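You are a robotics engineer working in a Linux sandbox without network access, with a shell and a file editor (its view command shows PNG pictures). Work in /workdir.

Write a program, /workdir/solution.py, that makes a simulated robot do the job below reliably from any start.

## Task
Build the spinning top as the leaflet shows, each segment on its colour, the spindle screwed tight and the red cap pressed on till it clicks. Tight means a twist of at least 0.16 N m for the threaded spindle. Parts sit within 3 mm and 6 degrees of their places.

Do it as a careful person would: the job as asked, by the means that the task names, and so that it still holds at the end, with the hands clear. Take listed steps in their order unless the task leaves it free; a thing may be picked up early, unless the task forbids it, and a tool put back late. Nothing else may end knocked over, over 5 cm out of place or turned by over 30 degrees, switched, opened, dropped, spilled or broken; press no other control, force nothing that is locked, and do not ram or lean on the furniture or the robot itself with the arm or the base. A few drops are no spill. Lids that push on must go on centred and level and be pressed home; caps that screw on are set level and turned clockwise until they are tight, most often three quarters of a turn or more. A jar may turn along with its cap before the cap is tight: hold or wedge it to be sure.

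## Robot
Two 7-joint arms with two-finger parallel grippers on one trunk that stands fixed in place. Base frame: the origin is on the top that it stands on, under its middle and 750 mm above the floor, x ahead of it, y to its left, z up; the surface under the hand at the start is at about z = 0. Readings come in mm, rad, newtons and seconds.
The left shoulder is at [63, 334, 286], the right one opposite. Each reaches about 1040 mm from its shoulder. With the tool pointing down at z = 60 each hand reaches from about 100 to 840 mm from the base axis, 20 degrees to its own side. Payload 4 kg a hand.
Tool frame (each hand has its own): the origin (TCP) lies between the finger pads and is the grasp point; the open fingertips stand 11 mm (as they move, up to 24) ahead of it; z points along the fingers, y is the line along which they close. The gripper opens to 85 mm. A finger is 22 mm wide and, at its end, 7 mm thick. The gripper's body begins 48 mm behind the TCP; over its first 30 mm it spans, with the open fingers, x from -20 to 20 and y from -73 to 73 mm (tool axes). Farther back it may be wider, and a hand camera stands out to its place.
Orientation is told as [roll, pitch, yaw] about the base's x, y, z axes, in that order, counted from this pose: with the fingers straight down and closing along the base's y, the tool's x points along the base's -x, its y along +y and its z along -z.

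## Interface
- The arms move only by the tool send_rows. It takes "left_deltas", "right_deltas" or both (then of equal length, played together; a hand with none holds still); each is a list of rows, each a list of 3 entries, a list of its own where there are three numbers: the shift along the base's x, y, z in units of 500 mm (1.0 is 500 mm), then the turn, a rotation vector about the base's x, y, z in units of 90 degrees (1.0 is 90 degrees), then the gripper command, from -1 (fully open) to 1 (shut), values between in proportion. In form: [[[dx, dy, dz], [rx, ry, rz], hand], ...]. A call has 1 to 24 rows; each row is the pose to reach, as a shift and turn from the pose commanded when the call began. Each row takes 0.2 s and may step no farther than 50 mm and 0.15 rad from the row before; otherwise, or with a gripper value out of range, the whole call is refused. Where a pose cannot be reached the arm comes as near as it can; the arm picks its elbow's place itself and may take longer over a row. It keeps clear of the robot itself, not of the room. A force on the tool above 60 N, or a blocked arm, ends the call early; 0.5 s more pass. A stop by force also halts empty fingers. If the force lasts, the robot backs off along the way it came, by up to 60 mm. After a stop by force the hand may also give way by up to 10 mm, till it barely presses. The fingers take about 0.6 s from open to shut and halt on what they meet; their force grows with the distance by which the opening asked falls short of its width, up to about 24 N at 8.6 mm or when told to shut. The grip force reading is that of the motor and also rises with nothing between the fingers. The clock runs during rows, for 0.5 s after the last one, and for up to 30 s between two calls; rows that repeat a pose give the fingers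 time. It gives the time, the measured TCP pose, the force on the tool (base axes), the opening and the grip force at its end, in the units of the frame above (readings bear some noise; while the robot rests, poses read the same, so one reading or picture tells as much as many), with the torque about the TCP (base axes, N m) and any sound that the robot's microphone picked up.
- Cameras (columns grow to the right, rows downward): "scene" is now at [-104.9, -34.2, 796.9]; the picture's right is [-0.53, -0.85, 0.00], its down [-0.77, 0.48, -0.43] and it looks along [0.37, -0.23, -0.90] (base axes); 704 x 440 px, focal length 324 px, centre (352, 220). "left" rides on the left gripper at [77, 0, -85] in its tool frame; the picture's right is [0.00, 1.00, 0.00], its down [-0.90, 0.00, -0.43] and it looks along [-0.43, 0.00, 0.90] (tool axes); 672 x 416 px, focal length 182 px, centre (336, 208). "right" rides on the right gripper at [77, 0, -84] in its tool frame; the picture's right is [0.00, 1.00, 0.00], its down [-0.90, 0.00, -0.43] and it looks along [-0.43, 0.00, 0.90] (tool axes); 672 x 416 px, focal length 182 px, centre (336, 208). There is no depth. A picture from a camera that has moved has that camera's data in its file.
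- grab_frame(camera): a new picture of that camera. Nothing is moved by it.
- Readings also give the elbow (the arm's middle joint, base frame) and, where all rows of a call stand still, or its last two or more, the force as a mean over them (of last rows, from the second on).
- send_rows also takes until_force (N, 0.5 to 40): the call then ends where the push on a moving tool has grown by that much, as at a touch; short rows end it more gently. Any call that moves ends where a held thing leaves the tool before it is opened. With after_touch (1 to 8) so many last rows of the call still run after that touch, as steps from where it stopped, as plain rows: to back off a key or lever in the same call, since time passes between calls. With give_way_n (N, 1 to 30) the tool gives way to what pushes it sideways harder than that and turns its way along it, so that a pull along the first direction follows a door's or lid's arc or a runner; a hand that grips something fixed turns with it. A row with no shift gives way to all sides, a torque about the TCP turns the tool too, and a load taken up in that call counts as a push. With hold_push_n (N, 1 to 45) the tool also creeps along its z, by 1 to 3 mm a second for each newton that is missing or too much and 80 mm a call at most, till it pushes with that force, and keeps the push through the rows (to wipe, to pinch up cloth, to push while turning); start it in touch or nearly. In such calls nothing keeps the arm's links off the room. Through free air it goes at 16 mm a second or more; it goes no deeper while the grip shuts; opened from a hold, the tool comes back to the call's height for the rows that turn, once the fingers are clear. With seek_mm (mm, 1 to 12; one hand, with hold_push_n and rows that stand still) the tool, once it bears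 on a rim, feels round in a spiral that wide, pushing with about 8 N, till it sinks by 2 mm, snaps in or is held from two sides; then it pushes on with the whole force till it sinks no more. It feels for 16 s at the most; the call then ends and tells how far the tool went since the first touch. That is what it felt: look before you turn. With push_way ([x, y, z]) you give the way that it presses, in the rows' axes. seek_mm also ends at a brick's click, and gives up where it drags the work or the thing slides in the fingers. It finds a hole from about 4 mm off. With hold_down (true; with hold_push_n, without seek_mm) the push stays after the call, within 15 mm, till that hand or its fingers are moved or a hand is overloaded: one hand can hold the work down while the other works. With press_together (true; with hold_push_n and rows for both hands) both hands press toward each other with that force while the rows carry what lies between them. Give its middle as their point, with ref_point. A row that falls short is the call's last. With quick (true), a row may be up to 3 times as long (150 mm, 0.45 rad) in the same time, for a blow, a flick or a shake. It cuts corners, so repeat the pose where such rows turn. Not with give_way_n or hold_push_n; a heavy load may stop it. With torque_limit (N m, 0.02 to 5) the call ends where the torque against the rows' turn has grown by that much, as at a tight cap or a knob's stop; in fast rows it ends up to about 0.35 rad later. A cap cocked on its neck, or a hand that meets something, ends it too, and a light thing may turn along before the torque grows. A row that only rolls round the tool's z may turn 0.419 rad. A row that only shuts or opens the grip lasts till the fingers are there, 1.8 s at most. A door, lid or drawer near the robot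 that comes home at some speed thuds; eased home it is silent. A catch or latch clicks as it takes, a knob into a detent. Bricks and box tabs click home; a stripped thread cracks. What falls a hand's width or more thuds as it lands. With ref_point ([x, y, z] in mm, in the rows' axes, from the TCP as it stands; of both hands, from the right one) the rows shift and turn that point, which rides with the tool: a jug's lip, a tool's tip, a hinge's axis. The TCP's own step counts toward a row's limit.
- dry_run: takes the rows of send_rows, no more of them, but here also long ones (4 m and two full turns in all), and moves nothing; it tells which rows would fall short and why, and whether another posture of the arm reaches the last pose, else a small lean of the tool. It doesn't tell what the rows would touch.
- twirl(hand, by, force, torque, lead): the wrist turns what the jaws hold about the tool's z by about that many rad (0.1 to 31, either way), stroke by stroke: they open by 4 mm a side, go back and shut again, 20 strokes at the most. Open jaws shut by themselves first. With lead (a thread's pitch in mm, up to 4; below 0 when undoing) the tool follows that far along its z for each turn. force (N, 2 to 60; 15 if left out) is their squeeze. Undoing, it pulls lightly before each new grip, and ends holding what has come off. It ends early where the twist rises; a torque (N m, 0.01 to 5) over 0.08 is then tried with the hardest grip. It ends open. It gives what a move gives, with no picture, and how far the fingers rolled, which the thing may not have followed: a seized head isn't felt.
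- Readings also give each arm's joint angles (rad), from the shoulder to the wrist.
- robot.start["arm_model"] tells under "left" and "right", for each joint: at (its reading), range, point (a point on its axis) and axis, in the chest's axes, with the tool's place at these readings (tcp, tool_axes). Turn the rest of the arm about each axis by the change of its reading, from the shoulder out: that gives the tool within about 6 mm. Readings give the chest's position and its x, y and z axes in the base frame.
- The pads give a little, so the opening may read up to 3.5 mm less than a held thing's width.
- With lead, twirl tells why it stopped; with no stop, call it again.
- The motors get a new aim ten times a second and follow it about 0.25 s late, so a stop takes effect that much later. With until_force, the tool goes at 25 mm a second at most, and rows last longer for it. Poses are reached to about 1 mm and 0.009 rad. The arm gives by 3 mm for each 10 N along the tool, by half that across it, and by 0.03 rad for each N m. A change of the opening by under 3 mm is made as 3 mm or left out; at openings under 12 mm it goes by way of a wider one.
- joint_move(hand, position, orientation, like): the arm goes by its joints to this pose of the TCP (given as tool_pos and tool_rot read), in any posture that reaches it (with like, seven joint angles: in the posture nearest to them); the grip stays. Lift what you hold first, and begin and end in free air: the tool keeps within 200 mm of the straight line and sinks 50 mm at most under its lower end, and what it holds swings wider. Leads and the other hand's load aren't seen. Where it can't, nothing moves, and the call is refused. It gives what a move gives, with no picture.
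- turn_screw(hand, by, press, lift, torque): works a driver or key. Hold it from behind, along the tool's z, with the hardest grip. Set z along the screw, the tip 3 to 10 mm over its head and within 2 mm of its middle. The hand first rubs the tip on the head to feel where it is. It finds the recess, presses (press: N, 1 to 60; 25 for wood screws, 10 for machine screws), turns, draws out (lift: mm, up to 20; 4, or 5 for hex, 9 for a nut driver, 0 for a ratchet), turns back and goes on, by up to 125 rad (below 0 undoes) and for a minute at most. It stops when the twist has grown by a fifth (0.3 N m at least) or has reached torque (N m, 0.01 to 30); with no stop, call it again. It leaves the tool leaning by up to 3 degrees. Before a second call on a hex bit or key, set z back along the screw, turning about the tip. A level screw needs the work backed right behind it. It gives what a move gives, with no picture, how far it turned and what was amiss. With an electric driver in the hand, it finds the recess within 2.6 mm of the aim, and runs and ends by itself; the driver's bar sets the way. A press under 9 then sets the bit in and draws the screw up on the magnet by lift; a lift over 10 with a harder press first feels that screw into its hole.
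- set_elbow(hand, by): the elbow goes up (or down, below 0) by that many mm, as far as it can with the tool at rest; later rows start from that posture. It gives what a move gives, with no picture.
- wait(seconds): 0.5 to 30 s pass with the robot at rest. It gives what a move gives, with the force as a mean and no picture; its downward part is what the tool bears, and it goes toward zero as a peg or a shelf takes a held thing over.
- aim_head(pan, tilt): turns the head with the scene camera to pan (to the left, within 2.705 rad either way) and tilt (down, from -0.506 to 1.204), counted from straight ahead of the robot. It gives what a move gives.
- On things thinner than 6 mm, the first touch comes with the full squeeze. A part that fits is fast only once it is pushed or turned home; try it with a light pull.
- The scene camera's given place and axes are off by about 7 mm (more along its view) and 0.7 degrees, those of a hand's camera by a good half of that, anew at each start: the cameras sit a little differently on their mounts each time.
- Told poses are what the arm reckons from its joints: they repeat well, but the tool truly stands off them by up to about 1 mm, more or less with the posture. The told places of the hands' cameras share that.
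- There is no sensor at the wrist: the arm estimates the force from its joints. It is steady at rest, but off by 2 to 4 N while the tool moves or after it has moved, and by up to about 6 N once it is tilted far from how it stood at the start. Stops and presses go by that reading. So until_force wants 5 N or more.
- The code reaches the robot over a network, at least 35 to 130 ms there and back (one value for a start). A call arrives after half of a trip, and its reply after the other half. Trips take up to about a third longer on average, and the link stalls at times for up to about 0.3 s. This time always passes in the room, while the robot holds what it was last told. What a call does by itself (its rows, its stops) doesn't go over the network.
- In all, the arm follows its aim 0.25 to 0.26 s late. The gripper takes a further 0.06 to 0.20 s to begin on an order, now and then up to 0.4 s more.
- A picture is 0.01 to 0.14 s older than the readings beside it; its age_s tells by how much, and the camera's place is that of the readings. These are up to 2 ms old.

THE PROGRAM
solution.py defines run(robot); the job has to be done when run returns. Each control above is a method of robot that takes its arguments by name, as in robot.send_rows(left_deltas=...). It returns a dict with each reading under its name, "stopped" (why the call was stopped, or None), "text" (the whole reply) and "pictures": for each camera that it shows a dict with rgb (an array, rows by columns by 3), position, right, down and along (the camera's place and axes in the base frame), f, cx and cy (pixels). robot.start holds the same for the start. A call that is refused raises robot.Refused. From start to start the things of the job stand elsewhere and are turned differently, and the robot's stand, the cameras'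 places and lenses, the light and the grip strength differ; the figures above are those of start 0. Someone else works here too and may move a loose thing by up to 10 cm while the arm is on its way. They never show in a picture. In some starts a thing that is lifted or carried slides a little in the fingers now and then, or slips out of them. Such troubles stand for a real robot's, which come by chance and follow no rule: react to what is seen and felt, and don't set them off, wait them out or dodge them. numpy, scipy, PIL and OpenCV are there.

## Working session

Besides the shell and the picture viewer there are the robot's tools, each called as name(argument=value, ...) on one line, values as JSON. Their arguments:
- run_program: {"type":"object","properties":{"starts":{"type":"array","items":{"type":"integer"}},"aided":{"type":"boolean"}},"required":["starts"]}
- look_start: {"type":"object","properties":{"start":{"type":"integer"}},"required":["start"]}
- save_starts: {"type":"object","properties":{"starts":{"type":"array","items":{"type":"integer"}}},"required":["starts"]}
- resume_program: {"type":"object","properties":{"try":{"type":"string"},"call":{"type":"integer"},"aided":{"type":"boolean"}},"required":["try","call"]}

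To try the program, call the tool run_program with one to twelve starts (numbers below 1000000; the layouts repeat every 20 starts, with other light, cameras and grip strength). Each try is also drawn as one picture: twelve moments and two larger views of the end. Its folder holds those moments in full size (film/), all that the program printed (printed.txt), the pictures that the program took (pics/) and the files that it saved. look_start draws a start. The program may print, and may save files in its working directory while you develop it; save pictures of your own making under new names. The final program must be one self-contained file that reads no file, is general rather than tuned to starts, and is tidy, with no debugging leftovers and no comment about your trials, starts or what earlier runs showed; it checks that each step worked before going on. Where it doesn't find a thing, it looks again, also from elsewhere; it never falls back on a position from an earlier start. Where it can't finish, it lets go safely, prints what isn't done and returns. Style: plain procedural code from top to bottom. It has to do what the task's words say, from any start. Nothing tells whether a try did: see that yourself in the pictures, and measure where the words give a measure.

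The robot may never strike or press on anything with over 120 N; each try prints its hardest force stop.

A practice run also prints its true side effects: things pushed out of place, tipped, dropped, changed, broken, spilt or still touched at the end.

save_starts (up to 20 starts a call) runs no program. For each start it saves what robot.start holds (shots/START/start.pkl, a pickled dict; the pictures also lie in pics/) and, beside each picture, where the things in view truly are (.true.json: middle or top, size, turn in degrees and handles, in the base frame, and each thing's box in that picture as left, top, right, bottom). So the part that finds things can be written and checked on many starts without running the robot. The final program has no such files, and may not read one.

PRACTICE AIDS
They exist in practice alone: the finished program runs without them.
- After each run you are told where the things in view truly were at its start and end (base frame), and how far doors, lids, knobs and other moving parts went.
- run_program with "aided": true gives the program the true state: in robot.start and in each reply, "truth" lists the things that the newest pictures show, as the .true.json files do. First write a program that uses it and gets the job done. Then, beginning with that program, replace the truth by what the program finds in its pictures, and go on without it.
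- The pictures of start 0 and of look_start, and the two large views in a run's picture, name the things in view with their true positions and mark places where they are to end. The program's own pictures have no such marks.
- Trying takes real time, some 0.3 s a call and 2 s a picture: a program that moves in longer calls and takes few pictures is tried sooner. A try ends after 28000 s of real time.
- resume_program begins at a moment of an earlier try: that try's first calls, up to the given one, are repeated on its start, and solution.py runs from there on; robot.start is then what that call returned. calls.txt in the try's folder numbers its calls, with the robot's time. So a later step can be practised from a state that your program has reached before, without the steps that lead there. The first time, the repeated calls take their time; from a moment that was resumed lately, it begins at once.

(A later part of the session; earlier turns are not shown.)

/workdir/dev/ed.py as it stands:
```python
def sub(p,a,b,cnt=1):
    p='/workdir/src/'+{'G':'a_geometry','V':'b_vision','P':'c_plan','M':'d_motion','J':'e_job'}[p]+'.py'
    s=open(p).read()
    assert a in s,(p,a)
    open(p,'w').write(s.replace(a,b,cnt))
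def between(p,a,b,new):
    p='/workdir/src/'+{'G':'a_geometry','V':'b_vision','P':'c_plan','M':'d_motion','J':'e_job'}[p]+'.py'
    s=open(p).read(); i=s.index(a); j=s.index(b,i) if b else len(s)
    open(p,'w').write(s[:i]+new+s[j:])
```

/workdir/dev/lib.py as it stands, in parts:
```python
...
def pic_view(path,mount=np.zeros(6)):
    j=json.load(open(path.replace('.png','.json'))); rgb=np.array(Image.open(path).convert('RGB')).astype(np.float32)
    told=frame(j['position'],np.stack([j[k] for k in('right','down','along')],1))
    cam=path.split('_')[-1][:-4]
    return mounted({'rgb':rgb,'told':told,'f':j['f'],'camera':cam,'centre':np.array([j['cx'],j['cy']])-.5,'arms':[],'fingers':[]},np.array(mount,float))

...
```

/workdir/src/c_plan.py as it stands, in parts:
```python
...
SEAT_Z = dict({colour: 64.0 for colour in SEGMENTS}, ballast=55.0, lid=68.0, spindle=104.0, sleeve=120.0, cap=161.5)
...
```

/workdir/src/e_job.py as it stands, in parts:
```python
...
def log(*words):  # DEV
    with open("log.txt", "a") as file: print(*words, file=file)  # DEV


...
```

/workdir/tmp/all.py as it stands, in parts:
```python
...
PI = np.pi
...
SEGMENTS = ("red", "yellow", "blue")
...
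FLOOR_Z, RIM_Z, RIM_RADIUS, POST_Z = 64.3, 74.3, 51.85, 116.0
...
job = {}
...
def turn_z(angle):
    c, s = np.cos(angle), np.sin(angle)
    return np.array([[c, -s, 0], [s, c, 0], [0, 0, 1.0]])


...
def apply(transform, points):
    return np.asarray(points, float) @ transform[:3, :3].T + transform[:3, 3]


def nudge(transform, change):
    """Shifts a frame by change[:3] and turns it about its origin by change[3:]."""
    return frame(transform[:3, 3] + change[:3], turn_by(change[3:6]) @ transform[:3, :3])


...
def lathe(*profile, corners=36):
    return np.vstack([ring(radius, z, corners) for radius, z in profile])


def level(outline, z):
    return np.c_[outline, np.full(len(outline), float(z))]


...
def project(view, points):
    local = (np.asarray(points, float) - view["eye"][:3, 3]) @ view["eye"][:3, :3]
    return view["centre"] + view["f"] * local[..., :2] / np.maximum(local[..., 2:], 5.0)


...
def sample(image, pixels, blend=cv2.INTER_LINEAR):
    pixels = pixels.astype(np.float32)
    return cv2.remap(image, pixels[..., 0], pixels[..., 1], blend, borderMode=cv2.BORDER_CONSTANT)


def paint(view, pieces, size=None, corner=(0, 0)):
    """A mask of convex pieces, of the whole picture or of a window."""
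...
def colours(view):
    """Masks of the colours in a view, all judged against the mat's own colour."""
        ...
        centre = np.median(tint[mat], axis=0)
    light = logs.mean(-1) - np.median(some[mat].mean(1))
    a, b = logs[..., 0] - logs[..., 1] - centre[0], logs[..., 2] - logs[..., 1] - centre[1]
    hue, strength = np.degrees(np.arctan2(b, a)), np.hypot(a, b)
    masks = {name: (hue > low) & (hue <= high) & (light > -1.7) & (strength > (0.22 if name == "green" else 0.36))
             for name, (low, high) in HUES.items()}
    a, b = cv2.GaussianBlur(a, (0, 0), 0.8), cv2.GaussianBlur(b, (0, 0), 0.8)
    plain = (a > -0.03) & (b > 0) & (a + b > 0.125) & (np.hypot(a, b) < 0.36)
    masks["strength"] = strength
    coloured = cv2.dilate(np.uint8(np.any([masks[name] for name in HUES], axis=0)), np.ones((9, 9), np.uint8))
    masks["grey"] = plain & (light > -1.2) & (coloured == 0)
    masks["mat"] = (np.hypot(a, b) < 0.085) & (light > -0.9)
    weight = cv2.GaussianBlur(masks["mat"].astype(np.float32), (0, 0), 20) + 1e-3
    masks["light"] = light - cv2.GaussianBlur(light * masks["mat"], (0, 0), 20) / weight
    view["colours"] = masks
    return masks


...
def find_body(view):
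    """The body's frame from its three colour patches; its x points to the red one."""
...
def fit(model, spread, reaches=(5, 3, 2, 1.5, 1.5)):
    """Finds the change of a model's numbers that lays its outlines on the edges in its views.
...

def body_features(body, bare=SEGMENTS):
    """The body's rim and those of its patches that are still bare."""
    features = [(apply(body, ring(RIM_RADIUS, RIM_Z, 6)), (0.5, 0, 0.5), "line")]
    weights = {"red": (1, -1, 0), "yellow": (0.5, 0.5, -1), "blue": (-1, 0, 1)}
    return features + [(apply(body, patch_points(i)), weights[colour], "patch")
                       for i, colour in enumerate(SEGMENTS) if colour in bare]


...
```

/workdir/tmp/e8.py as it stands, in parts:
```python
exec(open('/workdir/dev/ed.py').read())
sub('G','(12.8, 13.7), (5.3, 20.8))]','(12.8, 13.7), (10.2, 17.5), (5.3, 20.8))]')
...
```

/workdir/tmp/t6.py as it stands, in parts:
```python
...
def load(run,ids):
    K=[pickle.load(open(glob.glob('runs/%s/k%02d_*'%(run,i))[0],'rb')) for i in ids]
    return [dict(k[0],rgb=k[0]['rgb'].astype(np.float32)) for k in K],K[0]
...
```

View /workdir/tmp/a.png

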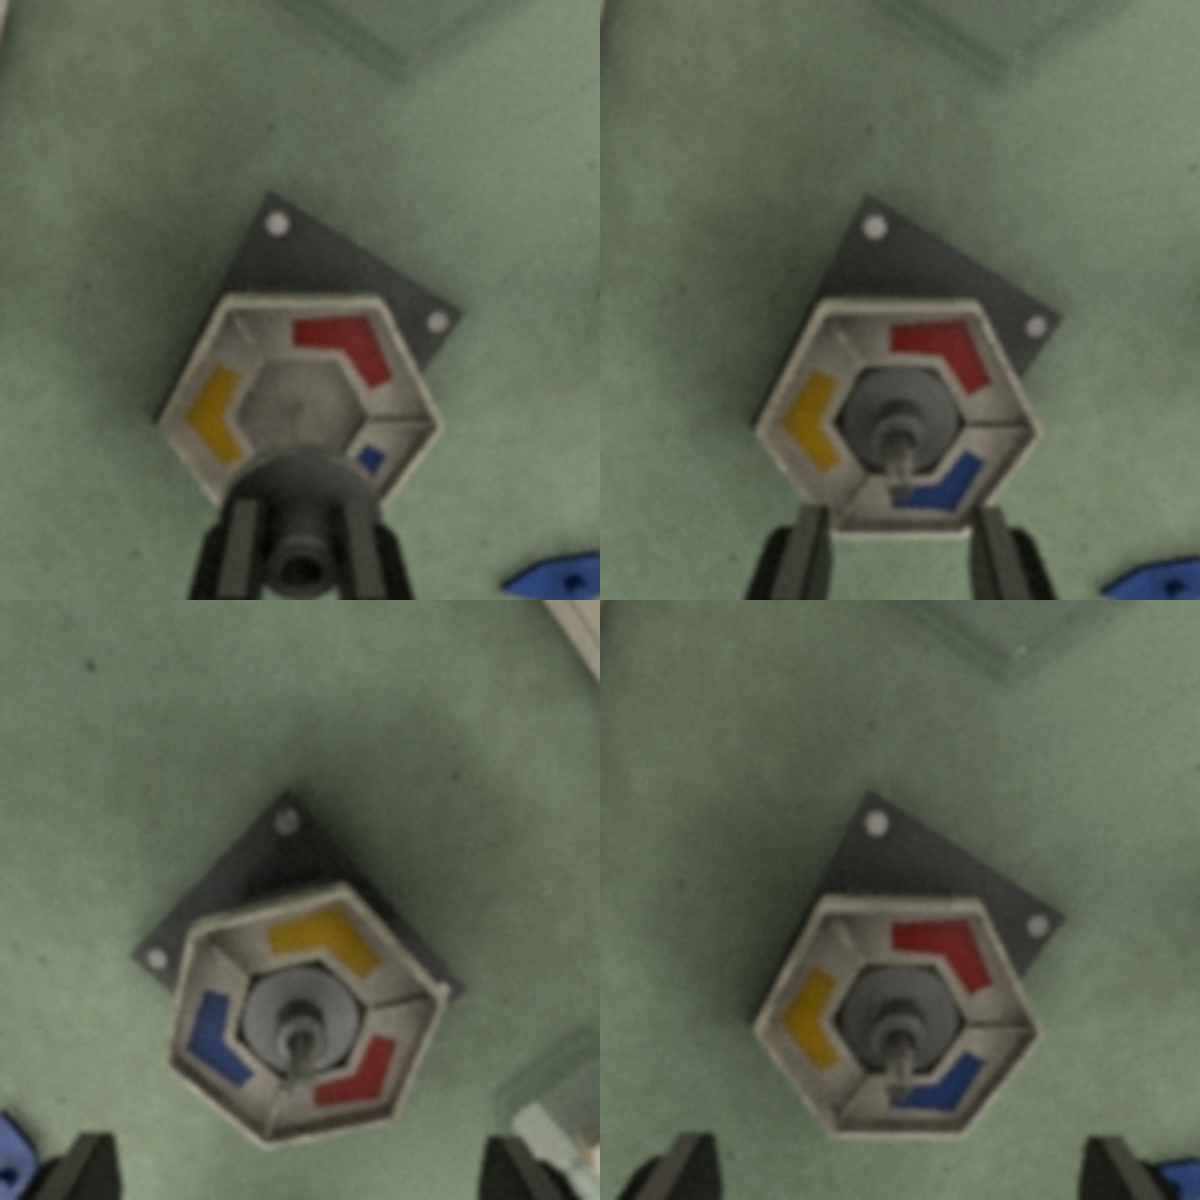

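```bash
cd /workdir && ls runs/0{26,27,28}_*/k*ballast_after.pkl | wc -l; ls runs/028_start*/k*stray*.pkl | sed 's/k[0-9]*_//' | sort | uniq -c; cat dev/strays.py; cat dev/kept.py | head -30; cat > dev/bal_seat.py <<'EOF'
exec(open('/workdir/dev/lib.py').read())
def stat(view,body):
    logs=np.log(cv2.GaussianBlur(view['rgb'],(0,0),0.8)+6); blue=logs[...,2]-logs[...,0]
    free=1-paint(view,view['fingers']+[apply(body,lathe((7,60),(7,116)))])
    def at(points):
        px=project(view,apply(body,points))[None]
        return sample(blue,px)[0][sample(free,px,cv2.INTER_NEAREST)[0]>0]
    deck=np.vstack([level([[38,0],[42,0],[34,4],[34,-4],[30,5],[30,-5]],FLOOR_Z)@turn_z((2*i+1)*PI/3).T for i in range(3)])
    d=at(deck); c=at(lathe((12,61),(15,61),(18,61)))
    return np.median(d), np.percentile(c-np.median(d),(10,25,50,90)), len(c), np.percentile(d-np.median(d),(10,90))
for f in sorted(glob.glob('runs/02[3-8]_*/k*ballast_after.pkl'))+sorted(glob.glob('runs/02[7]_*/k*ballast_hold.pkl')):
    view,name,place,j=pickle.load(open(f,'rb')); job.update(j); view['rgb']=view['rgb'].astype(np.float32)
    t=[t for t in j['truth'] if 'ballast' in t['name']]
    print(f[5:],*stat(view,j['body'][view['camera']]),[(x['centre'][2],x['tilt']) for x in t])
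EOF
python3 dev/bal_seat.py
```

```text
47
      3 runs/028_start0/blue_strayleft44.pkl
      3 runs/028_start0/blue_strayleft90.pkl
      3 runs/028_start0/blue_strayright44.pkl
      3 runs/028_start0/blue_strayright90.pkl
      3 runs/028_start1/ballast_strayleft44.pkl
      3 runs/028_start1/ballast_strayleft90.pkl
      3 runs/028_start1/ballast_strayright44.pkl
      3 runs/028_start1/ballast_strayright90.pkl
      3 runs/028_start10/cap_strayleft44.pkl
      3 runs/028_start10/cap_strayleft90.pkl
      3 runs/028_start10/cap_strayright44.pkl
      3 runs/028_start10/cap_strayright90.pkl
      3 runs/028_start2/ballast_strayleft44.pkl
      3 runs/028_start2/ballast_strayleft90.pkl
      3 runs/028_start2/ballast_strayright44.pkl
      3 runs/028_start2/ballast_strayright90.pkl
      3 runs/028_start4/ballast_strayleft44.pkl
      3 runs/028_start4/ballast_strayleft90.pkl
      3 runs/028_start4/ballast_strayright44.pkl
      3 runs/028_start4/ballast_strayright90.pkl
      3 runs/028_start6/lid_strayleft44.pkl
      3 runs/028_start6/lid_strayleft90.pkl
      3 runs/028_start6/lid_strayright44.pkl
      3 runs/028_start6/lid_strayright90.pkl
      3 runs/028_start7/yellow_strayleft44.pkl
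      3 runs/028_start7/yellow_strayleft90.pkl
      3 runs/028_start7/yellow_strayright44.pkl
      3 runs/028_start7/yellow_strayright90.pkl
exec(open('/workdir/dev/lib.py').read())
import re
ims=[]
for r in sorted(glob.glob('runs/%s_*'%sys.argv[1])):
  for f in sorted(glob.glob(r+'/k*stray'+sys.argv[2]+'.pkl')):
    v,n,p,b=pickle.load(open(f,'rb')); v['rgb']=v['rgb'].astype(np.float32)
    im=draw(v,[],b['body'][v['camera']][:3,3]+(0,0,75),85,350); cv2.putText(im,f.split('/')[-2][2:]+' '+f.split('/')[-1][:-4],(4,14),0,.4,(255,255,0)); ims.append(im)
sheet(ims[int(sys.argv[3]):int(sys.argv[4])],'tmp/a.png',3)
exec(open('/workdir/dev/lib.py').read())
# kept.py <run glob e.g. 010_start12> <regex> half size
run=sys.argv[1]; pat=sys.argv[2] if len(sys.argv)>2 else ''; half=int(sys.argv[3]) if len(sys.argv)>3 else 75; size=int(sys.argv[4]) if len(sys.argv)>4 else 300
import re
ims=[]
for r in run.split(','):
  for f in sorted(glob.glob(f'runs/{r}/k*.pkl')):
    if not re.search(pat,f.split('/')[-1]): continue
    v,n,p,b=pickle.load(open(f,'rb')); v['rgb']=v['rgb'].astype(np.float32)
    if 'after' in f and p[2,3]<1: p=frame(UP*SEAT_Z[n])@p
    im=draw(v,part_features(n,p),middle_of(n,p),half,size); cv2.putText(im,f.split('/')[-2][2:]+' '+f.split('/')[-1][:-4],(4,14),0,.4,(255,255,0)); ims.append(im)
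print(len(ims))
sheet(ims[:40],'tmp/a.png',max(1,1400//size))
026_start13/k04_ballast_after.pkl -0.0039340854 [-0.    0.    0.01  0.02] 86 [-0.03  0.02] [(13.0, 0)]
026_start13/k05_ballast_after.pkl -0.00785011 [-0.01 -0.    0.01  0.02] 86 [-0.02  0.02] [(13.0, 0)]
026_start13/k06_ballast_after.pkl -0.006921058 [-0.    0.    0.01  0.02] 86 [-0.01  0.01] [(13.0, 0)]
026_start13/k14_ballast_after.pkl -0.010663385 [0.09 0.1  0.11 0.13] 85 [-0.02  0.01] [(68.0, 0)]
026_start21/k05_ballast_after.pkl -0.09040643 [0.1  0.1  0.1  0.11] 86 [-0.04  0.01] [(68.0, 0)]
026_start29/k05_ballast_after.pkl -0.10553976 [0.1  0.11 0.11 0.11] 86 [-0.02  0.01] [(68.0, 0)]
026_start31/k05_ballast_after.pkl -0.022329595 [0.1  0.11 0.11 0.12] 85 [-0.02  0.01] [(68.0, 0)]
027_start32/k05_ballast_after.pkl -0.08188075 [0.08 0.09 0.11 0.12] 86 [-0.02  0.01] [(68.0, 0)]
027_start32/k06_ballast_after.pkl -0.14261065 [0.07 0.08 0.1  0.11] 86 [-0.04  0.02] [(68.0, 0)]
027_start32/k07_ballast_after.pkl -0.13172066 [0.1  0.1  0.11 0.11] 86 [-0.05  0.01] [(68.0, 0)]
027_start32/k08_ballast_after.pkl -0.13640551 [0.07 0.08 0.09 0.11] 87 [-0.02  0.01] [(68.0, 0)]
027_start32/k09_ballast_after.pkl -0.13491845 [0.07 0.08 0.09 0.11] 86 [-0.01  0.01] [(68.0, 0)]
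027_start33/k05_ballast_after.pkl -0.059369665 [0.09 0.1  0.11 0.12] 86 [-0.02  0.01] [(68.0, 0)]
027_start34/k05_ballast_after.pkl -0.09209831 [0.09 0.1  0.1  0.1 ] 86 [-0.02  0.01] [(68.0, 0)]
027_start35/k05_ballast_after.pkl -0.18347591 [0.1  0.1  0.11 0.11] 86 [-0.07  0.01] [(68.0, 0)]
027_start36/k09_ballast_after.pkl 0.007594835 [0.11 0.11 0.12 0.13] 86 [-0.01  0.01] [(68.0, 0)]
027_start37/k09_ballast_after.pkl -0.084767446 [0.1  0.11 0.12 0.13] 86 [-0.02  0.01] [(68.0, 0)]
027_start37/k10_ballast_after.pkl -0.110569954 [0.09 0.1  0.1  0.11] 87 [-0.04  0.01] [(68.0, 0)]
027_start37/k11_ballast_after.pkl -0.10466463 [0.1  0.11 0.11 0.11] 87 [-0.07  0.01] [(68.0, 0)]
027_start37/k12_ballast_after.pkl -0.1077175 [0.08 0.09 0.1  0.11] 84 [-0.02  0.  ] [(68.0, 0)]
027_start37/k13_ballast_after.pkl -0.11269605 [0.09 0.1  0.1  0.12] 85 [-0.02  0.01] [(68.0, 0)]
027_start38/k05_ballast_after.pkl -0.0046677636 [0.12 0.13 0.13 0.14] 86 [-0.03  0.01] [(68.0, 0)]
027_start39/k05_ballast_after.pkl -0.05666284 [0.11 0.11 0.12 0.12] 85 [-0.03  0.01] [(68.0, 0)]
027_start40/k05_ballast_after.pkl 0.021669008 [0.09 0.1  0.11 0.12] 86 [-0.02  0.01] [(68.0, 0)]
027_start41/k05_ballast_after.pkl -0.118482776 [0.1  0.11 0.11 0.12] 86 [-0.06  0.02] [(68.0, 0)]
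027_start42/k05_ballast_after.pkl -0.11322724 [0.08 0.1  0.11 0.13] 87 [-0.02  0.01] [(68.0, 0)]
027_start43/k05_ballast_after.pkl -0.05409401 [0.1  0.1  0.11 0.12] 87 [-0.02  0.01] [(68.0, 0)]
028_start0/k08_ballast_after.pkl -0.02112183 [0.09 0.1  0.11 0.12] 87 [-0.02  0.01] [(68.0, 0)]
028_start1/k04_ballast_after.pkl -0.0069450904 [0.01 0.01 0.02 0.03] 88 [-0.02  0.02] [(13.0, 0)]
028_start1/k05_ballast_after.pkl 0.0021494236 [-0.01 -0.    0.    0.01] 86 [-0.02  0.01] [(13.0, 0)]
028_start1/k06_ballast_after.pkl 0.001435848 [-0.    0.    0.01  0.02] 85 [-0.01  0.01] [(13.0, 0)]
028_start10/k04_ballast_after.pkl 0.0180351 [-0.01 -0.    0.    0.01] 86 [-0.02  0.01] [(13.0, 0)]
028_start10/k05_ballast_after.pkl 0.017018419 [-0.    0.    0.    0.02] 87 [-0.02  0.01] [(13.0, 0)]
028_start10/k06_ballast_after.pkl 0.013466825 [-0.    0.    0.    0.02] 87 [-0.01  0.01] [(13.0, 0)]
028_start10/k13_ballast_after.pkl 0.013852055 [0.06 0.08 0.09 0.11] 88 [-0.01  0.01] [(68.0, 0)]
028_start11/k05_ballast_after.pkl -0.019059617 [0.11 0.11 0.11 0.12] 85 [-0.01  0.01] [(68.0, 0)]
028_start2/k07_ballast_after.pkl 0.101672605 [-0.    0.    0.    0.01] 86 [-0.01  0.01] [(13.0, 0)]
028_start2/k08_ballast_after.pkl 0.10510336 [0.   0.01 0.01 0.02] 86 [-0.01  0.01] [(13.0, 0)]
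028_start2/k09_ballast_after.pkl 0.106119916 [-0.01 -0.   -0.    0.  ] 86 [-0.01  0.01] [(13.0, 0)]
028_start3/k04_ballast_after.pkl -0.011389747 [-0.    0.    0.01  0.02] 85 [-0.02  0.01] [(14.0, 123)]
028_start3/k05_ballast_after.pkl -0.003474508 [-0.    0.    0.01  0.02] 86 [-0.03  0.01] [(14.0, 123)]
028_start3/k06_ballast_after.pkl -0.0072533716 [-0.01 -0.01  0.    0.01] 86 [-0.01  0.01] [(14.0, 123)]
028_start5/k05_ballast_after.pkl -0.16419739 [0.1  0.11 0.11 0.12] 85 [-0.03  0.01] [(68.0, 0)]
028_start6/k05_ballast_after.pkl -0.030526739 [0.11 0.11 0.12 0.13] 85 [-0.02  0.01] [(68.0, 0)]
028_start7/k05_ballast_after.pkl -0.006627368 [0.09 0.1  0.1  0.11] 85 [-0.02  0.01] [(68.0, 0)]
028_start8/k05_ballast_after.pkl -0.030727152 [0.08 0.08 0.08 0.1 ] 87 [-0.02  0.01] [(68.0, 0)]
028_start9/k05_ballast_after.pkl -0.09658015 [0.1  0.11 0.11 0.12] 86 [-0.06  0.01] [(68.0, 0)]
027_start32/k04_ballast_hold.pkl -0.06971118 [-0.02 -0.02 -0.    0.01] 85 [-0.02  0.09] [(143.0, 0)]
027_start33/k04_ballast_hold.pkl -0.052206103 [-0.01 -0.01 -0.    0.  ] 86 [-0.02  0.11] [(143.0, 0)]
027_start34/k04_ballast_hold.pkl -0.08677904 [-0.   -0.    0.    0.01] 86 [-0.03  0.09] [(143.0, 1)]
027_start35/k04_ballast_hold.pkl -0.17795442 [-0.01 -0.01 -0.    0.  ] 86 [-0.08  0.1 ] [(143.0, 0)]
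numpy/_core/fromnumeric.py:3860: RuntimeWarning: Mean of empty slice.
  return _methods._mean(a, axis=axis, dtype=dtype,
numpy/_core/_methods.py:144: RuntimeWarning: invalid value encountered in divide
  ret = ret.dtype.type(ret / rcount)
Traceback (most recent call last):
  File "/workdir/dev/bal_seat.py", line 14, in <module>
    print(f[5:],*stat(view,j['body'][view['camera']]),[(x['centre'][2],x['tilt']) for x in t])
                 ~~~~^^^^^^^^^^^^^^^^^^^^^^^^^^^^^^^^
  File "/workdir/dev/bal_seat.py", line 10, in stat
    return np.median(d), np.percentile(c-np.median(d),(10,25,50,90)), len(c), np.percentile(d-np.median(d),(10,90))
                         ~~~~~~~~~~~~~^^^^^^^^^^^^^^^^^^^^^^^^^^^^^^
IndexError: index -1 is out of bounds for axis 0 with size 0
```

```bash
cd /workdir && python3 dev/strays.py 028 left44 0 12 && cp tmp/a.png tmp/b.png && python3 dev/strays.py 028 left44 12 21; grep -h STRAY runs/028_*/printed.txt | cut -c1-260
```

```text
STRAY blue [{'name': 'colour segment', 'centre': [289.0, -144.0, 84.0], 'size': [38.0, 82.0, 20.0], 'yaw': 150.0, 'tilt': 0, 'foot_top_z': [74.0, 94.0]}]
STRAY ballast [{'name': 'ballast weight', 'centre': [276.0, -46.0, 72.0], 'size': [44.0, 44.0, 26.0], 'yaw': -98.0, 'tilt': 142, 'foot_top_z': [46.0, 99.0]}]
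STRAY cap [{'name': 'end cap', 'centre': [183.0, 26.0, 100.0], 'size': [26.0, 26.0, 21.0], 'yaw': -129.0, 'tilt': 180, 'foot_top_z': [90.0, 111.0]}]
STRAY ballast [{'name': 'ballast weight', 'centre': [294.0, 31.0, 80.0], 'size': [44.0, 44.0, 26.0], 'yaw': 116.0, 'tilt': 22, 'foot_top_z': [57.0, 103.0]}]
STRAY ballast [{'name': 'ballast weight', 'centre': [259.0, 119.0, 71.0], 'size': [44.0, 44.0, 26.0], 'yaw': -163.0, 'tilt': 147, 'foot_top_z': [46.0, 95.0]}]
STRAY lid [{'name': 'dome lid', 'centre': [307.0, 32.0, 89.0], 'size': [114.0, 99.0, 36.0], 'yaw': -20.0, 'tilt': 48, 'foot_top_z': [22.0, 156.0]}]
STRAY yellow [{'name': 'colour segment', 'centre': [286.0, 42.0, 84.0], 'size': [38.0, 82.0, 20.0], 'yaw': 30.0, 'tilt': 0, 'foot_top_z': [74.0, 94.0]}]
```

View /workdir/tmp/b.png

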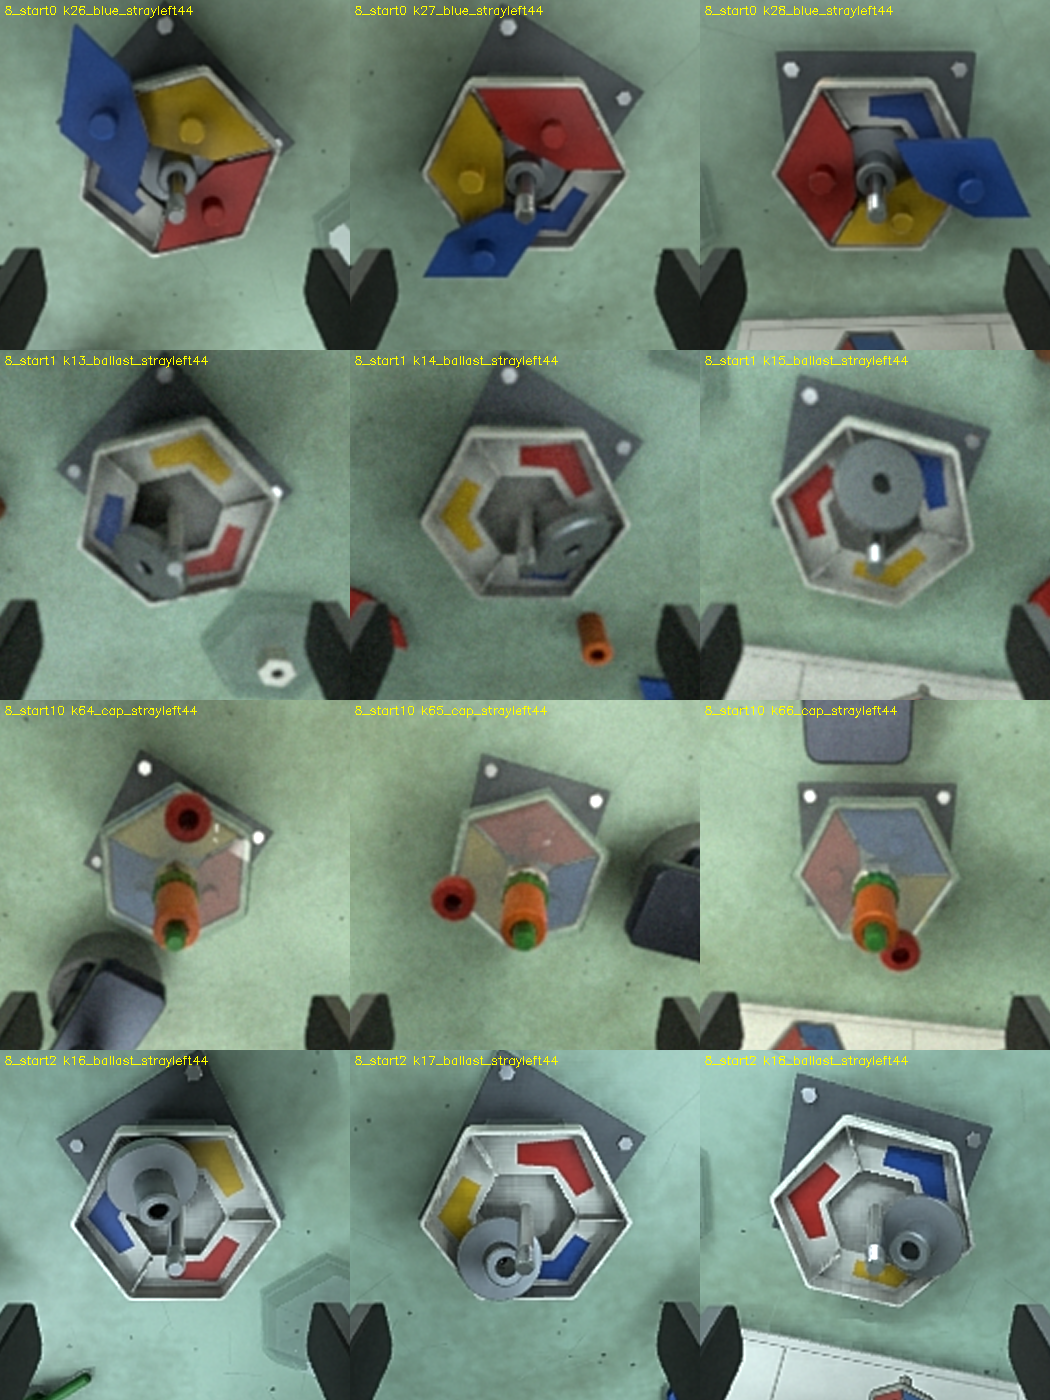

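View /workdir/tmp/a.png

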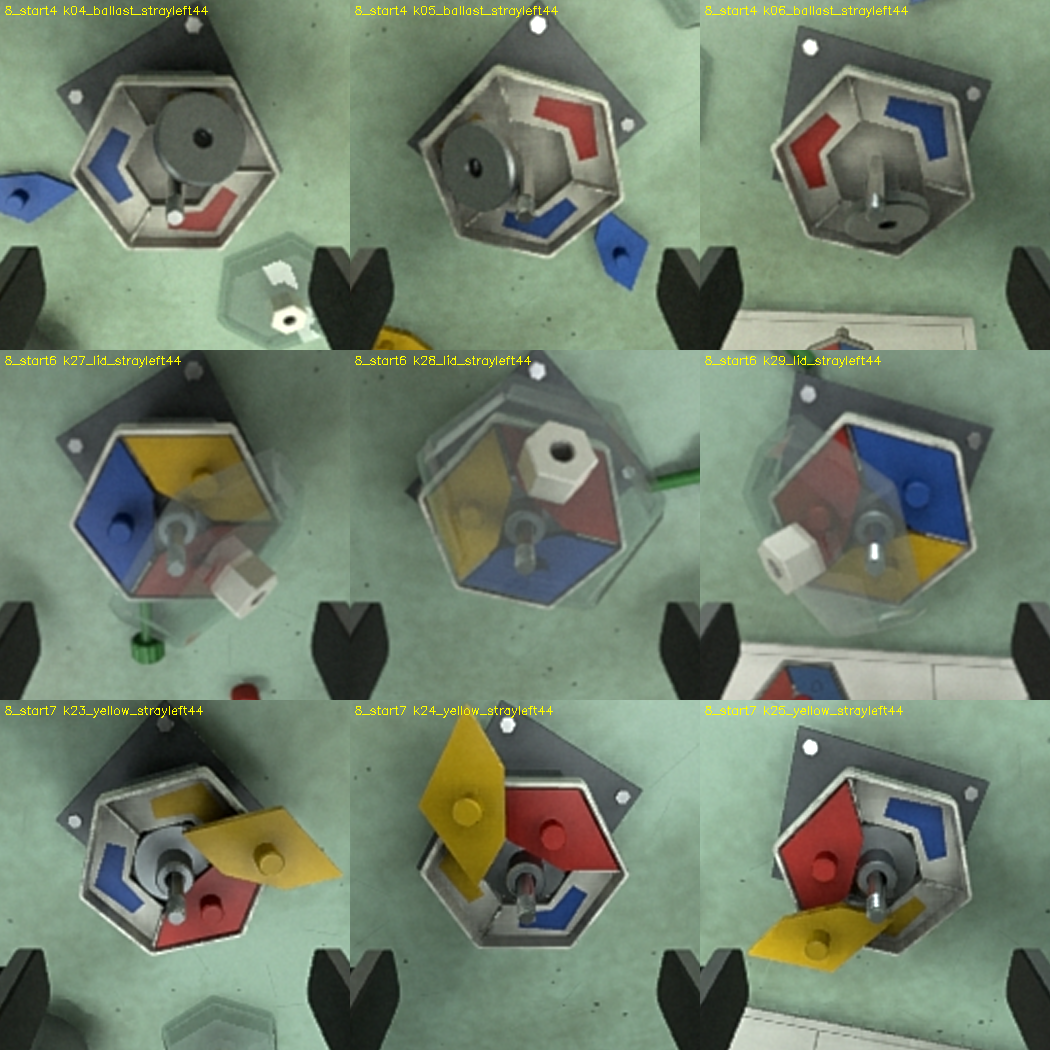

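```bash
cd /workdir && cat dev/slips.py; python3 dev/slips.py 15 2>&1 | tail -60; grep -h "rests\|HOOK" runs/028_*/log.txt | cut -c1-200 | head -90
```

```text
import glob,re,sys,numpy as np
for r in sorted(glob.glob('/workdir/runs/0*_start*')):
    if int(r.split('/')[-1][:3])<int(sys.argv[1]): continue
    try: L=open(r+'/log.txt').read().replace('np.float64','').splitlines()
    except OSError: continue
    body=None
    for i,l in enumerate(L):
        if l.startswith('calibrated'): body=np.array(re.findall(r'\[([^\]]*)\]',l)[2].split(),float)[:2]
        if l.startswith('SETBACK') and 'slipped' in l:
            prev=[x for x in L[max(0,i-4):i] if not x.startswith('    >')]
            if any('HOOK' in x or 'TIP' in x for x in prev): continue
            plan=[x for x in L[:i] if x.startswith('plan')][-1].split()
            pp=np.array(eval(' '.join(plan[6:])))[:2]
            away=next((x for x in L[i:] if x.startswith('  away')),'');rest=next((x for x in L[i:] if x.startswith('  rests')),'')
            a=re.search(r'array\(\[([^\]]*)\]',away); a=np.array(a.group(1).split(','),float) if a else np.zeros(5)
            try: rs=eval(rest[8:])
            except Exception: rs=[]
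            tm=[x for x in L[:i] if x.startswith('  measure')][-1]; t0=re.search(r'\] ([\d.]+) ',tm[::1].split(')]')[-1].join([']',' '])) 
            print(r.split('/')[-1],plan[1],plan[5],'from d=%.0f'%np.linalg.norm(pp-body),'hand d=%.0f z=%.0f'%(np.linalg.norm(a[:2]-body),a[2]),'last:',prev[-1].split()[0],'rest',[('d=%.0f z=%.0f tilt %d'%(np.linalg.norm(np.array(x[1][:2])-body),x[1][2],x[3])) for x in rs])
016_start2 ballast fit from d=198 hand d=292 z=0 last: held rest []
018_start10 lid -20 from d=454 hand d=145 z=0 last: held rest ['d=476 z=18 tilt 0']
018_start13 ballast fit from d=169 hand d=308 z=0 last: held rest ['d=105 z=13 tilt 0']
018_start13 ballast fit from d=104 hand d=308 z=0 last: held rest ['d=104 z=13 tilt 0']
018_start14 cap fit from d=350 hand d=314 z=0 last: held rest ['d=483 z=12 tilt 146']
019_start13 ballast fit from d=168 hand d=182 z=166 last: held rest ['d=194 z=13 tilt 0']
019_start13 ballast fit from d=193 hand d=173 z=64 last: held rest ['d=183 z=13 tilt 0']
019_start13 ballast fit from d=183 hand d=182 z=64 last: held rest ['d=183 z=13 tilt 0']
019_start13 red fit from d=289 hand d=223 z=164 last: held rest ['d=232 z=16 tilt 90', 'd=266 z=10 tilt 0', 'd=167 z=10 tilt 0']
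019_start14 red fit from d=215 hand d=146 z=64 last: held rest ['d=153 z=10 tilt 0', 'd=346 z=10 tilt 0', 'd=98 z=10 tilt 0']
019_start14 blue fit from d=93 hand d=94 z=64 last: held rest ['d=30 z=74 tilt 0', 'd=29 z=74 tilt 0', 'd=98 z=10 tilt 0']
020_start2 ballast fit from d=198 hand d=198 z=65 last: held rest ['d=199 z=13 tilt 0']
020_start2 ballast fit from d=198 hand d=101 z=161 last: held rest ['d=121 z=15 tilt 124']
022_start24 yellow fit from d=225 hand d=115 z=160 last: held rest ['d=31 z=74 tilt 0', 'd=144 z=10 tilt 0', 'd=120 z=10 tilt 0']
022_start24 lid fit from d=158 hand d=217 z=131 last: held rest ['d=190 z=18 tilt 0']
022_start24 sleeve fit from d=278 hand d=283 z=68 last: held rest ['d=291 z=19 tilt 0']
022_start25 ballast fit from d=174 hand d=163 z=65 last: held rest ['d=168 z=13 tilt 0']
022_start29 ballast fit from d=305 hand d=199 z=64 last: held rest ['d=242 z=13 tilt 0']
022_start29 sleeve fit from d=289 hand d=76 z=230 last: held rest ['d=108 z=11 tilt 90']
022_start31 sleeve fit from d=194 hand d=152 z=69 last: held rest ['d=183 z=11 tilt 90']
026_start13 ballast fit from d=169 hand d=145 z=63 last: held rest ['d=145 z=13 tilt 0']
026_start13 lid fit from d=401 hand d=311 z=86 last: held rest ['d=326 z=18 tilt 0']
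026_start13 cap fit from d=196 hand d=146 z=57 last: held rest ['d=150 z=11 tilt 0']
026_start31 yellow fit from d=235 hand d=205 z=110 last: held rest ['d=30 z=74 tilt 0', 'd=219 z=10 tilt 0', 'd=151 z=10 tilt 0']
026_start31 lid fit from d=262 hand d=198 z=77 last: held rest ['d=199 z=18 tilt 0']
027_start33 sleeve fit from d=435 hand d=146 z=68 last: held rest ['d=167 z=19 tilt 0']
027_start33 sleeve fit from d=167 hand d=71 z=176 last: held rest ['d=125 z=11 tilt 90']
027_start33 cap fit from d=194 hand d=168 z=58 last: held rest ['d=218 z=11 tilt 180']
027_start36 lid fit from d=414 hand d=358 z=84 last: held rest ['d=379 z=18 tilt 0']
027_start37 lid fit from d=319 hand d=0 z=204 last: held rest ['d=36 z=87 tilt 41']
027_start43 yellow fit from d=112 hand d=36 z=162 last: held rest ['d=30 z=74 tilt 0', 'd=84 z=10 tilt 0', 'd=136 z=10 tilt 0']
027_start43 cap fit from d=402 hand d=189 z=57 last: held rest ['d=264 z=11 tilt 0']
028_start10 ballast fit from d=202 hand d=184 z=65 last: held rest ['d=184 z=13 tilt 0']
028_start5 sleeve fit from d=268 hand d=146 z=69 last: held rest ['d=153 z=19 tilt 0']
028_start5 cap 0 from d=155 hand d=164 z=51 last: held rest ['d=145 z=12 tilt 146']
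028_start5 cap fit from d=194 hand d=253 z=211 last: held rest ['d=176 z=11 tilt 0']
028_start8 blue fit from d=348 hand d=202 z=102 last: held rest ['d=32 z=74 tilt 0', 'd=31 z=74 tilt 0', 'd=159 z=10 tilt 0']
  HOOK blue 38.0
  rests [(' segment', [293.0, -220.0, 74.0], -90.0, 0), (' segment', [320.0, -175.0, 74.0], 30.0, 0), (' segment', [289.0, -144.0, 84.0], 150.0, 0)]
  HOOK ballast 87.0
  rests [('t weight', [243.0, 64.0, 13.0], 125.0, 0)]
  HOOK ballast 23.0
  rests [('t weight', [276.0, -46.0, 72.0], -98.0, 142)]
  rests [('t weight', [34.0, 159.0, 13.0], -28.0, 0)]
  rests [(' spindle', [121.0, -141.0, 10.0], -58.0, 100)]
  HOOK cap 0.0
  rests [('end cap', [183.0, 26.0, 100.0], -129.0, 180)]
  rests [(' spindle', [293.0, -90.0, 137.0], -101.0, 0)]
  HOOK cap 58.0
  rests [('end cap', [320.0, -157.0, 14.0], -78.0, 26)]
  rests [('end cap', [320.0, -157.0, 14.0], -78.0, 26)]
  rests [('end cap', [320.0, -157.0, 14.0], -78.0, 26)]
  rests [('end cap', [320.0, -157.0, 14.0], -78.0, 26)]
  rests [('end cap', [320.0, -157.0, 14.0], -78.0, 26)]
  rests [('end cap', [320.0, -157.0, 14.0], -78.0, 26)]
  rests [('end cap', [320.0, -157.0, 14.0], -78.0, 26)]
  rests [('end cap', [320.0, -157.0, 14.0], -78.0, 26)]
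  rests [('end cap', [320.0, -157.0, 14.0], -78.0, 26)]
  rests [('end cap', [320.0, -157.0, 14.0], -78.0, 26)]
  rests [('end cap', [320.0, -157.0, 14.0], -78.0, 26)]
  rests [('end cap', [320.0, -157.0, 14.0], -78.0, 26)]
  rests [('end cap', [320.0, -157.0, 14.0], -78.0, 26)]
  HOOK ballast 87.0
  rests [('t weight', [284.0, 150.0, 13.0], 131.0, 0)]
  HOOK ballast 0.0
  rests [('t weight', [294.0, 31.0, 80.0], 116.0, 22)]
  HOOK ballast 82.0
  rests [('t weight', [317.0, 193.0, 14.0], -86.0, 123)]
  rests [('t weight', [317.0, 193.0, 14.0], -86.0, 123)]
  rests [('t weight', [317.0, 193.0, 14.0], -86.0, 123)]
  rests [('t weight', [317.0, 193.0, 14.0], -86.0, 123)]
  rests [('t weight', [317.0, 193.0, 14.0], -86.0, 123)]
  rests [('t weight', [317.0, 193.0, 14.0], -86.0, 123)]
  rests [('t weight', [317.0, 193.0, 14.0], -86.0, 123)]
  rests [('t weight', [317.0, 193.0, 14.0], -86.0, 123)]
  rests [('t weight', [317.0, 193.0, 14.0], -86.0, 123)]
  rests [('t weight', [317.0, 193.0, 14.0], -86.0, 123)]
  rests [('t weight', [317.0, 193.0, 14.0], -86.0, 123)]
  rests [('t weight', [317.0, 193.0, 14.0], -86.0, 123)]
  rests [('t weight', [317.0, 193.0, 14.0], -86.0, 123)]
  HOOK ballast 29.0
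  rests [('t weight', [259.0, 119.0, 71.0], -163.0, 147)]
  rests [('p sleeve', [270.0, -41.0, 19.0], 123.0, 0)]
  HOOK cap 58.0
  rests [('end cap', [383.0, -103.0, 11.0], -52.0, 0)]
  HOOK cap 78.0
  rests [('end cap', [322.0, 24.0, 11.0], -52.0, 0)]
  HOOK cap 40.0
  rests [('end cap', [375.0, 89.0, 11.0], -146.0, 180)]
  HOOK cap 1.0
  rests [('end cap', [395.0, -8.0, 13.0], -164.0, 112)]
  rests [('end cap', [338.0, -28.0, 12.0], -25.0, 146)]
  rests [('end cap', [364.0, -70.0, 11.0], 56.0, 0)]
  rests [('end cap', [397.0, -32.0, 11.0], 16.0, 0)]
  rests []
  HOOK lid 26.0
  rests [('dome lid', [307.0, 32.0, 89.0], -20.0, 48)]
  HOOK red 8.0
  rests [(' segment', [280.0, 155.0, 10.0], 126.0, 0), (' segment', [275.0, 311.0, 10.0], 57.0, 0), (' segment', [225.0, 419.0, 10.0], 60.0, 0)]
  HOOK yellow 37.0
  rests [(' segment', [243.0, 30.0, 74.0], -90.0, 0), (' segment', [286.0, 42.0, 84.0], 30.0, 0), (' segment', [225.0, 419.0, 10.0], 60.0, 0)]
  HOOK yellow 59.0
  rests [(' segment', [243.0, 129.0, 74.0], -90.0, 0), (' segment', [336.0, 148.0, 10.0], 8.0, 0), (' segment', [259.0, -27.0, 10.0], -140.0, 0)]
  HOOK blue 10.0
  rests [(' segment', [243.0, 129.0, 74.0], -90.0, 0), (' segment', [269.0, 176.0, 74.0], 30.0, 0), (' segment', [340.0, 115.0, 9.0], -54.0, 141)]
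  rests [(' segment', [243.0, 129.0, 74.0], -90.0, 0), (' segment', [269.0, 176.0, 74.0], 30.0, 0), (' segment', [317.0, 20.0, 10.0], 137.0, 0)]
  HOOK blue 56.0
  rests [(' segment', [243.0, 129.0, 74.0], -90.0, 0), (' segment', [269.0, 176.0, 74.0], 30.0, 0), (' segment', [265.0, 67.0, 14.0], -2.0, 129)]
  HOOK red 24.0
  rests [(' segment', [266.0, -140.0, 14.0], -174.0, 19), (' segment', [305.0, 254.0, 10.0], 103.0, 0), (' segment', [486.0, 245.0, 10.0], -118.0, 0)]
  rests [(' segment', [266.0, -140.0, 14.0], -174.0, 19), (' segment', [305.0, 254.0, 10.0], 103.0, 0), (' segment', [486.0, 245.0, 10.0], -118.0, 0)]
  rests [(' segment', [266.0, -140.0, 14.0], -174.0, 19), (' segment', [305.0, 254.0, 10.0], 103.0, 0), (' segment', [486.0, 245.0, 10.0], -118.0, 0)]
  rests [(' segment', [266.0, -140.0, 14.0], -174.0, 19), (' segment', [305.0, 254.0, 10.0], 103.0, 0), (' segment', [486.0, 245.0, 10.0], -118.0, 0)]
  rests [(' segment', [266.0, -140.0, 14.0], -174.0, 19), (' segment', [305.0, 254.0, 10.0], 103.0, 0), (' segment', [486.0, 245.0, 10.0], -118.0, 0)]
  rests [(' segment', [266.0, -140.0, 14.0], -174.0, 19), (' segment', [305.0, 254.0, 10.0], 103.0, 0), (' segment', [486.0, 245.0, 10.0], -118.0, 0)]
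  rests [(' segment', [266.0, -140.0, 14.0], -174.0, 19), (' segment', [305.0, 254.0, 10.0], 103.0, 0), (' segment', [486.0, 245.0, 10.0], -118.0, 0)]
  rests [(' segment', [266.0, -140.0, 14.0], -174.0, 19), (' segment', [305.0, 254.0, 10.0], 103.0, 0), (' segment', [486.0, 245.0, 10.0], -118.0, 0)]
  rests [(' segment', [266.0, -140.0, 14.0], -174.0, 19), (' segment', [305.0, 254.0, 10.0], 103.0, 0), (' segment', [486.0, 245.0, 10.0], -118.0, 0)]
  rests [(' segment', [266.0, -140.0, 14.0], -174.0, 19), (' segment', [305.0, 254.0, 10.0], 103.0, 0), (' segment', [486.0, 245.0, 10.0], -118.0, 0)]
  rests [(' segment', [266.0, -140.0, 14.0], -174.0, 19), (' segment', [305.0, 254.0, 10.0], 103.0, 0), (' segment', [486.0, 245.0, 10.0], -118.0, 0)]
  rests [(' segment', [266.0, -140.0, 14.0], -174.0, 19), (' segment', [305.0, 254.0, 10.0], 103.0, 0), (' segment', [486.0, 245.0, 10.0], -118.0, 0)]
  rests [(' segment', [266.0, -140.0, 14.0], -174.0, 19), (' segment', [305.0, 254.0, 10.0], 103.0, 0), (' segment', [486.0, 245.0, 10.0], -118.0, 0)]
```

```bash
cd /workdir && cat > dev/after.py <<'EOF'
exec(open('/workdir/dev/lib.py').read())
import re,collections
out=collections.defaultdict(list)
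for r in sorted(glob.glob('runs/02[4-9]_*')+glob.glob('runs/03*_*')):
    try: L=open(r+'/log.txt').read().splitlines()
    except OSError: continue
    name=None
    for i,l in enumerate(L):
        if l.startswith('plan'): name=l.split()[1]
        if l.startswith('  after'):
            m=re.match(r"  after \[([^\]]*)\] ([\d.]+) (?:\('TRUE', \[([^\]]*)\], (\S+), (\d+)\))?",l)
            col=float(L[i+1].split()[1]) if i+1<len(L) and L[i+1].startswith('  colour') else None
            tz=float(m.group(3).split(',')[2]) if m.group(3) else None
            out[name].append((float(m.group(2)),col,float(m.group(1).split()[2])-SEAT_Z[name],tz,m.group(5),r[5:]))
for n,v in out.items():
    print(n)
    good=[x for x in v if x[3] and x[3]>60 and x[4]=='0']; bad=[x for x in v if x not in good]
    print('  seated q',np.round(sorted(x[0] for x in good)[:8],2),'col',sorted(x[1] for x in good if x[1] is not None)[:6],'dz',np.round([min(x[2] for x in good),max(x[2] for x in good)],1),len(good))
    print('  other',[(x[0],x[1],x[3],x[4]) for x in bad])
EOF
python3 dev/after.py
```

```text
ballast
  seated q [0.4  0.55 0.57 0.66 0.66 0.67 0.69 0.69] col [] dz [0. 0.] 28
  other [(0.26, None, 13.0, '0'), (0.23, None, 13.0, '0'), (0.23, None, 13.0, '0'), (0.31, None, 13.0, '0'), (0.28, None, 14.0, '123')]
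red
  seated q [0.52 0.65 0.72 0.76 0.77 0.78 0.79 0.79] col [0.89, 0.9, 0.92, 0.92, 0.92, 0.92] dz [0. 0.] 23
  other [(0.4, 0.25, 10.0, '0'), (0.34, 0.25, 14.0, '19'), (0.39, 0.25, 14.0, '19'), (0.36, 0.25, 14.0, '19'), (0.35, 0.25, 14.0, '19'), (0.37, 0.25, 14.0, '19'), (0.37, 0.25, 14.0, '19')]
yellow
  seated q [0.35 0.45 0.49 0.5  0.53 0.56 0.63 0.64] col [0.22, 0.22, 0.22, 0.83, 0.84, 0.84] dz [0. 0.] 25
  other []
blue
  seated q [0.32 0.34 0.36 0.51 0.52 0.52 0.53 0.62] col [0.2, 0.2, 0.2, 0.85, 0.86, 0.87] dz [0. 0.] 23
  other []
lid
  seated q [0.75 0.75 0.77 0.82 0.83 0.84 0.84 0.84] col [] dz [0. 0.] 18
  other [(0.29, None, 18.0, '0'), (0.22, None, 18.0, '0'), (0.25, None, 18.0, '0'), (0.27, None, 87.0, '41')]
spindle
  seated q [0.93 0.94 0.95 0.95 0.95 0.97 0.97 0.97] col [0.67, 0.68, 0.69, 0.7, 0.71, 0.72] dz [-0.7  2.9] 19
  other []
sleeve
  seated q [0.5  0.5  0.52 0.52 0.54 0.55 0.56 0.57] col [0.63, 0.64, 0.64, 0.65, 0.66, 0.66] dz [0. 0.] 18
  other [(0.24, 0.01, 19.0, '0'), (0.23, 0.01, 11.0, '90'), (0.25, 0.01, 19.0, '0')]
cap
  seated q [0.7  0.73 0.74 0.75 0.75 0.76 0.77 0.77] col [0.92, 0.93, 0.93, 0.93, 0.94, 0.94] dz [-0.4  0. ] 16
  other [(0.24, 0.27, 11.0, '0'), (0.2, 0.27, 11.0, '180'), (0.16, 0.22, 11.0, '0'), (0.19, 0.27, 14.0, '26'), (0.23, 0.27, 11.0, '0'), (0.26, 0.26, 11.0, '0'), (0.27, 0.34, 11.0, '180'), (0.24, 0.27, 13.0, '112'), (0.26, 0.26, 12.0, '146'), (0.23, 0.27, 11.0, '0')]
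```

```bash
cd /workdir && python3 - <<'EOF'
exec(open('/workdir/dev/ed.py').read())
sub('V','''    masks["strength"] = strength
''','''    masks["strength"], masks["blueness"] = strength, b - a
''')
sub('V','''def body_features(body, bare=SEGMENTS):''','''def steel_in_bowl(view):
    """The share of the bowl round the post that is bluer than the bare deck, as the ballast's steel is."""
    deck = level([[30, -5], [30, 5], [36, -4], [36, 4], [42, 0]], FLOOR_Z)
    deck = np.vstack([deck @ turn_z(turn).T for turn in (PI / 3, PI, -PI / 3)])
    deck, bowl = (sample(colours(view)["blueness"], project(view, apply(job["body"][view["camera"]], points))[None])
                  for points in (deck, lathe((12, 61), (15, 61), (18, 61))))
    return (bowl > np.median(deck) + 0.045).mean()


def body_features(body, bare=SEGMENTS):''')
EOF
cat > dev/bal_seat.py <<'EOF'
exec(open('/workdir/dev/lib.py').read())
res={}
for f in sorted(glob.glob('runs/02[3-8]_*/k*ballast_after.pkl'))+sorted(glob.glob('runs/028_*/k*ballast_stray*.pkl')):
    view,name,place,j=pickle.load(open(f,'rb')); job.update(j); view['rgb']=view['rgb'].astype(np.float32)
    t=[t for t in j['truth'] if 'ballast' in t['name']]
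    key='stray' if 'stray' in f else 'seated' if t and t[0]['centre'][2]>60 else 'empty'
    res.setdefault(key,[]).append(round(float(steel_in_bowl(view)),2))
for k,v in res.items(): print(k,sorted(v))
job['body']={}; job.pop('leaflet')
for n in ('100','111','117','123','164','169','174'):
    v=pic_view(f'runs/032_start100/pics/{n}_left.png'); b=find_body(v)
    if b is None: print(n,None); continue
    c,q=fit(lambda c:[(v,body_features(nudge(b,c)))],(4,4,2,0,0,.1)); job['body']={'left':nudge(b,c)}
    print(n,q,steel_in_bowl(v))
EOF
python3 dev/bal_seat.py
```

```text
empty [0.0, 0.0, 0.0, 0.0, 0.0, 0.0, 0.0, 0.0, 0.0, 0.0, 0.0, 0.01, 0.01, 0.01, 0.02]
seated [0.86, 0.89, 0.9, 0.9, 0.91, 0.91, 0.91, 0.91, 0.91, 0.92, 0.93, 0.93, 0.93, 0.94, 0.94, 0.94, 0.94, 0.94, 0.94, 0.94, 0.94, 0.95, 0.95, 0.95, 0.95, 0.95, 0.96, 0.96, 0.96, 0.99, 1.0, 1.0]
stray [0.0, 0.0, 0.0, 0.01, 0.01, 0.02, 0.06, 0.07, 0.07, 0.08, 0.15, 0.19, 0.2, 0.21, 0.22, 0.22, 0.24, 0.25, 0.25, 0.31, 0.31, 0.31, 0.31, 0.33, 0.33, 0.36, 0.36, 0.39, 0.4, 0.42, 0.42, 0.47, 0.54, 0.55, 0.58, 0.66]
100 0.8205128205128205 0.9351851851851852
111 0.9134615384615384 0.9259259259259259
117 0.8757961783439491 0.9259259259259259
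123 0.8832807570977917 0.8888888888888888
164 0.9258064516129032 0.9166666666666666
169 0.8836477987421384 0.9259259259259259
174 0.8679245283018868 1.0
```

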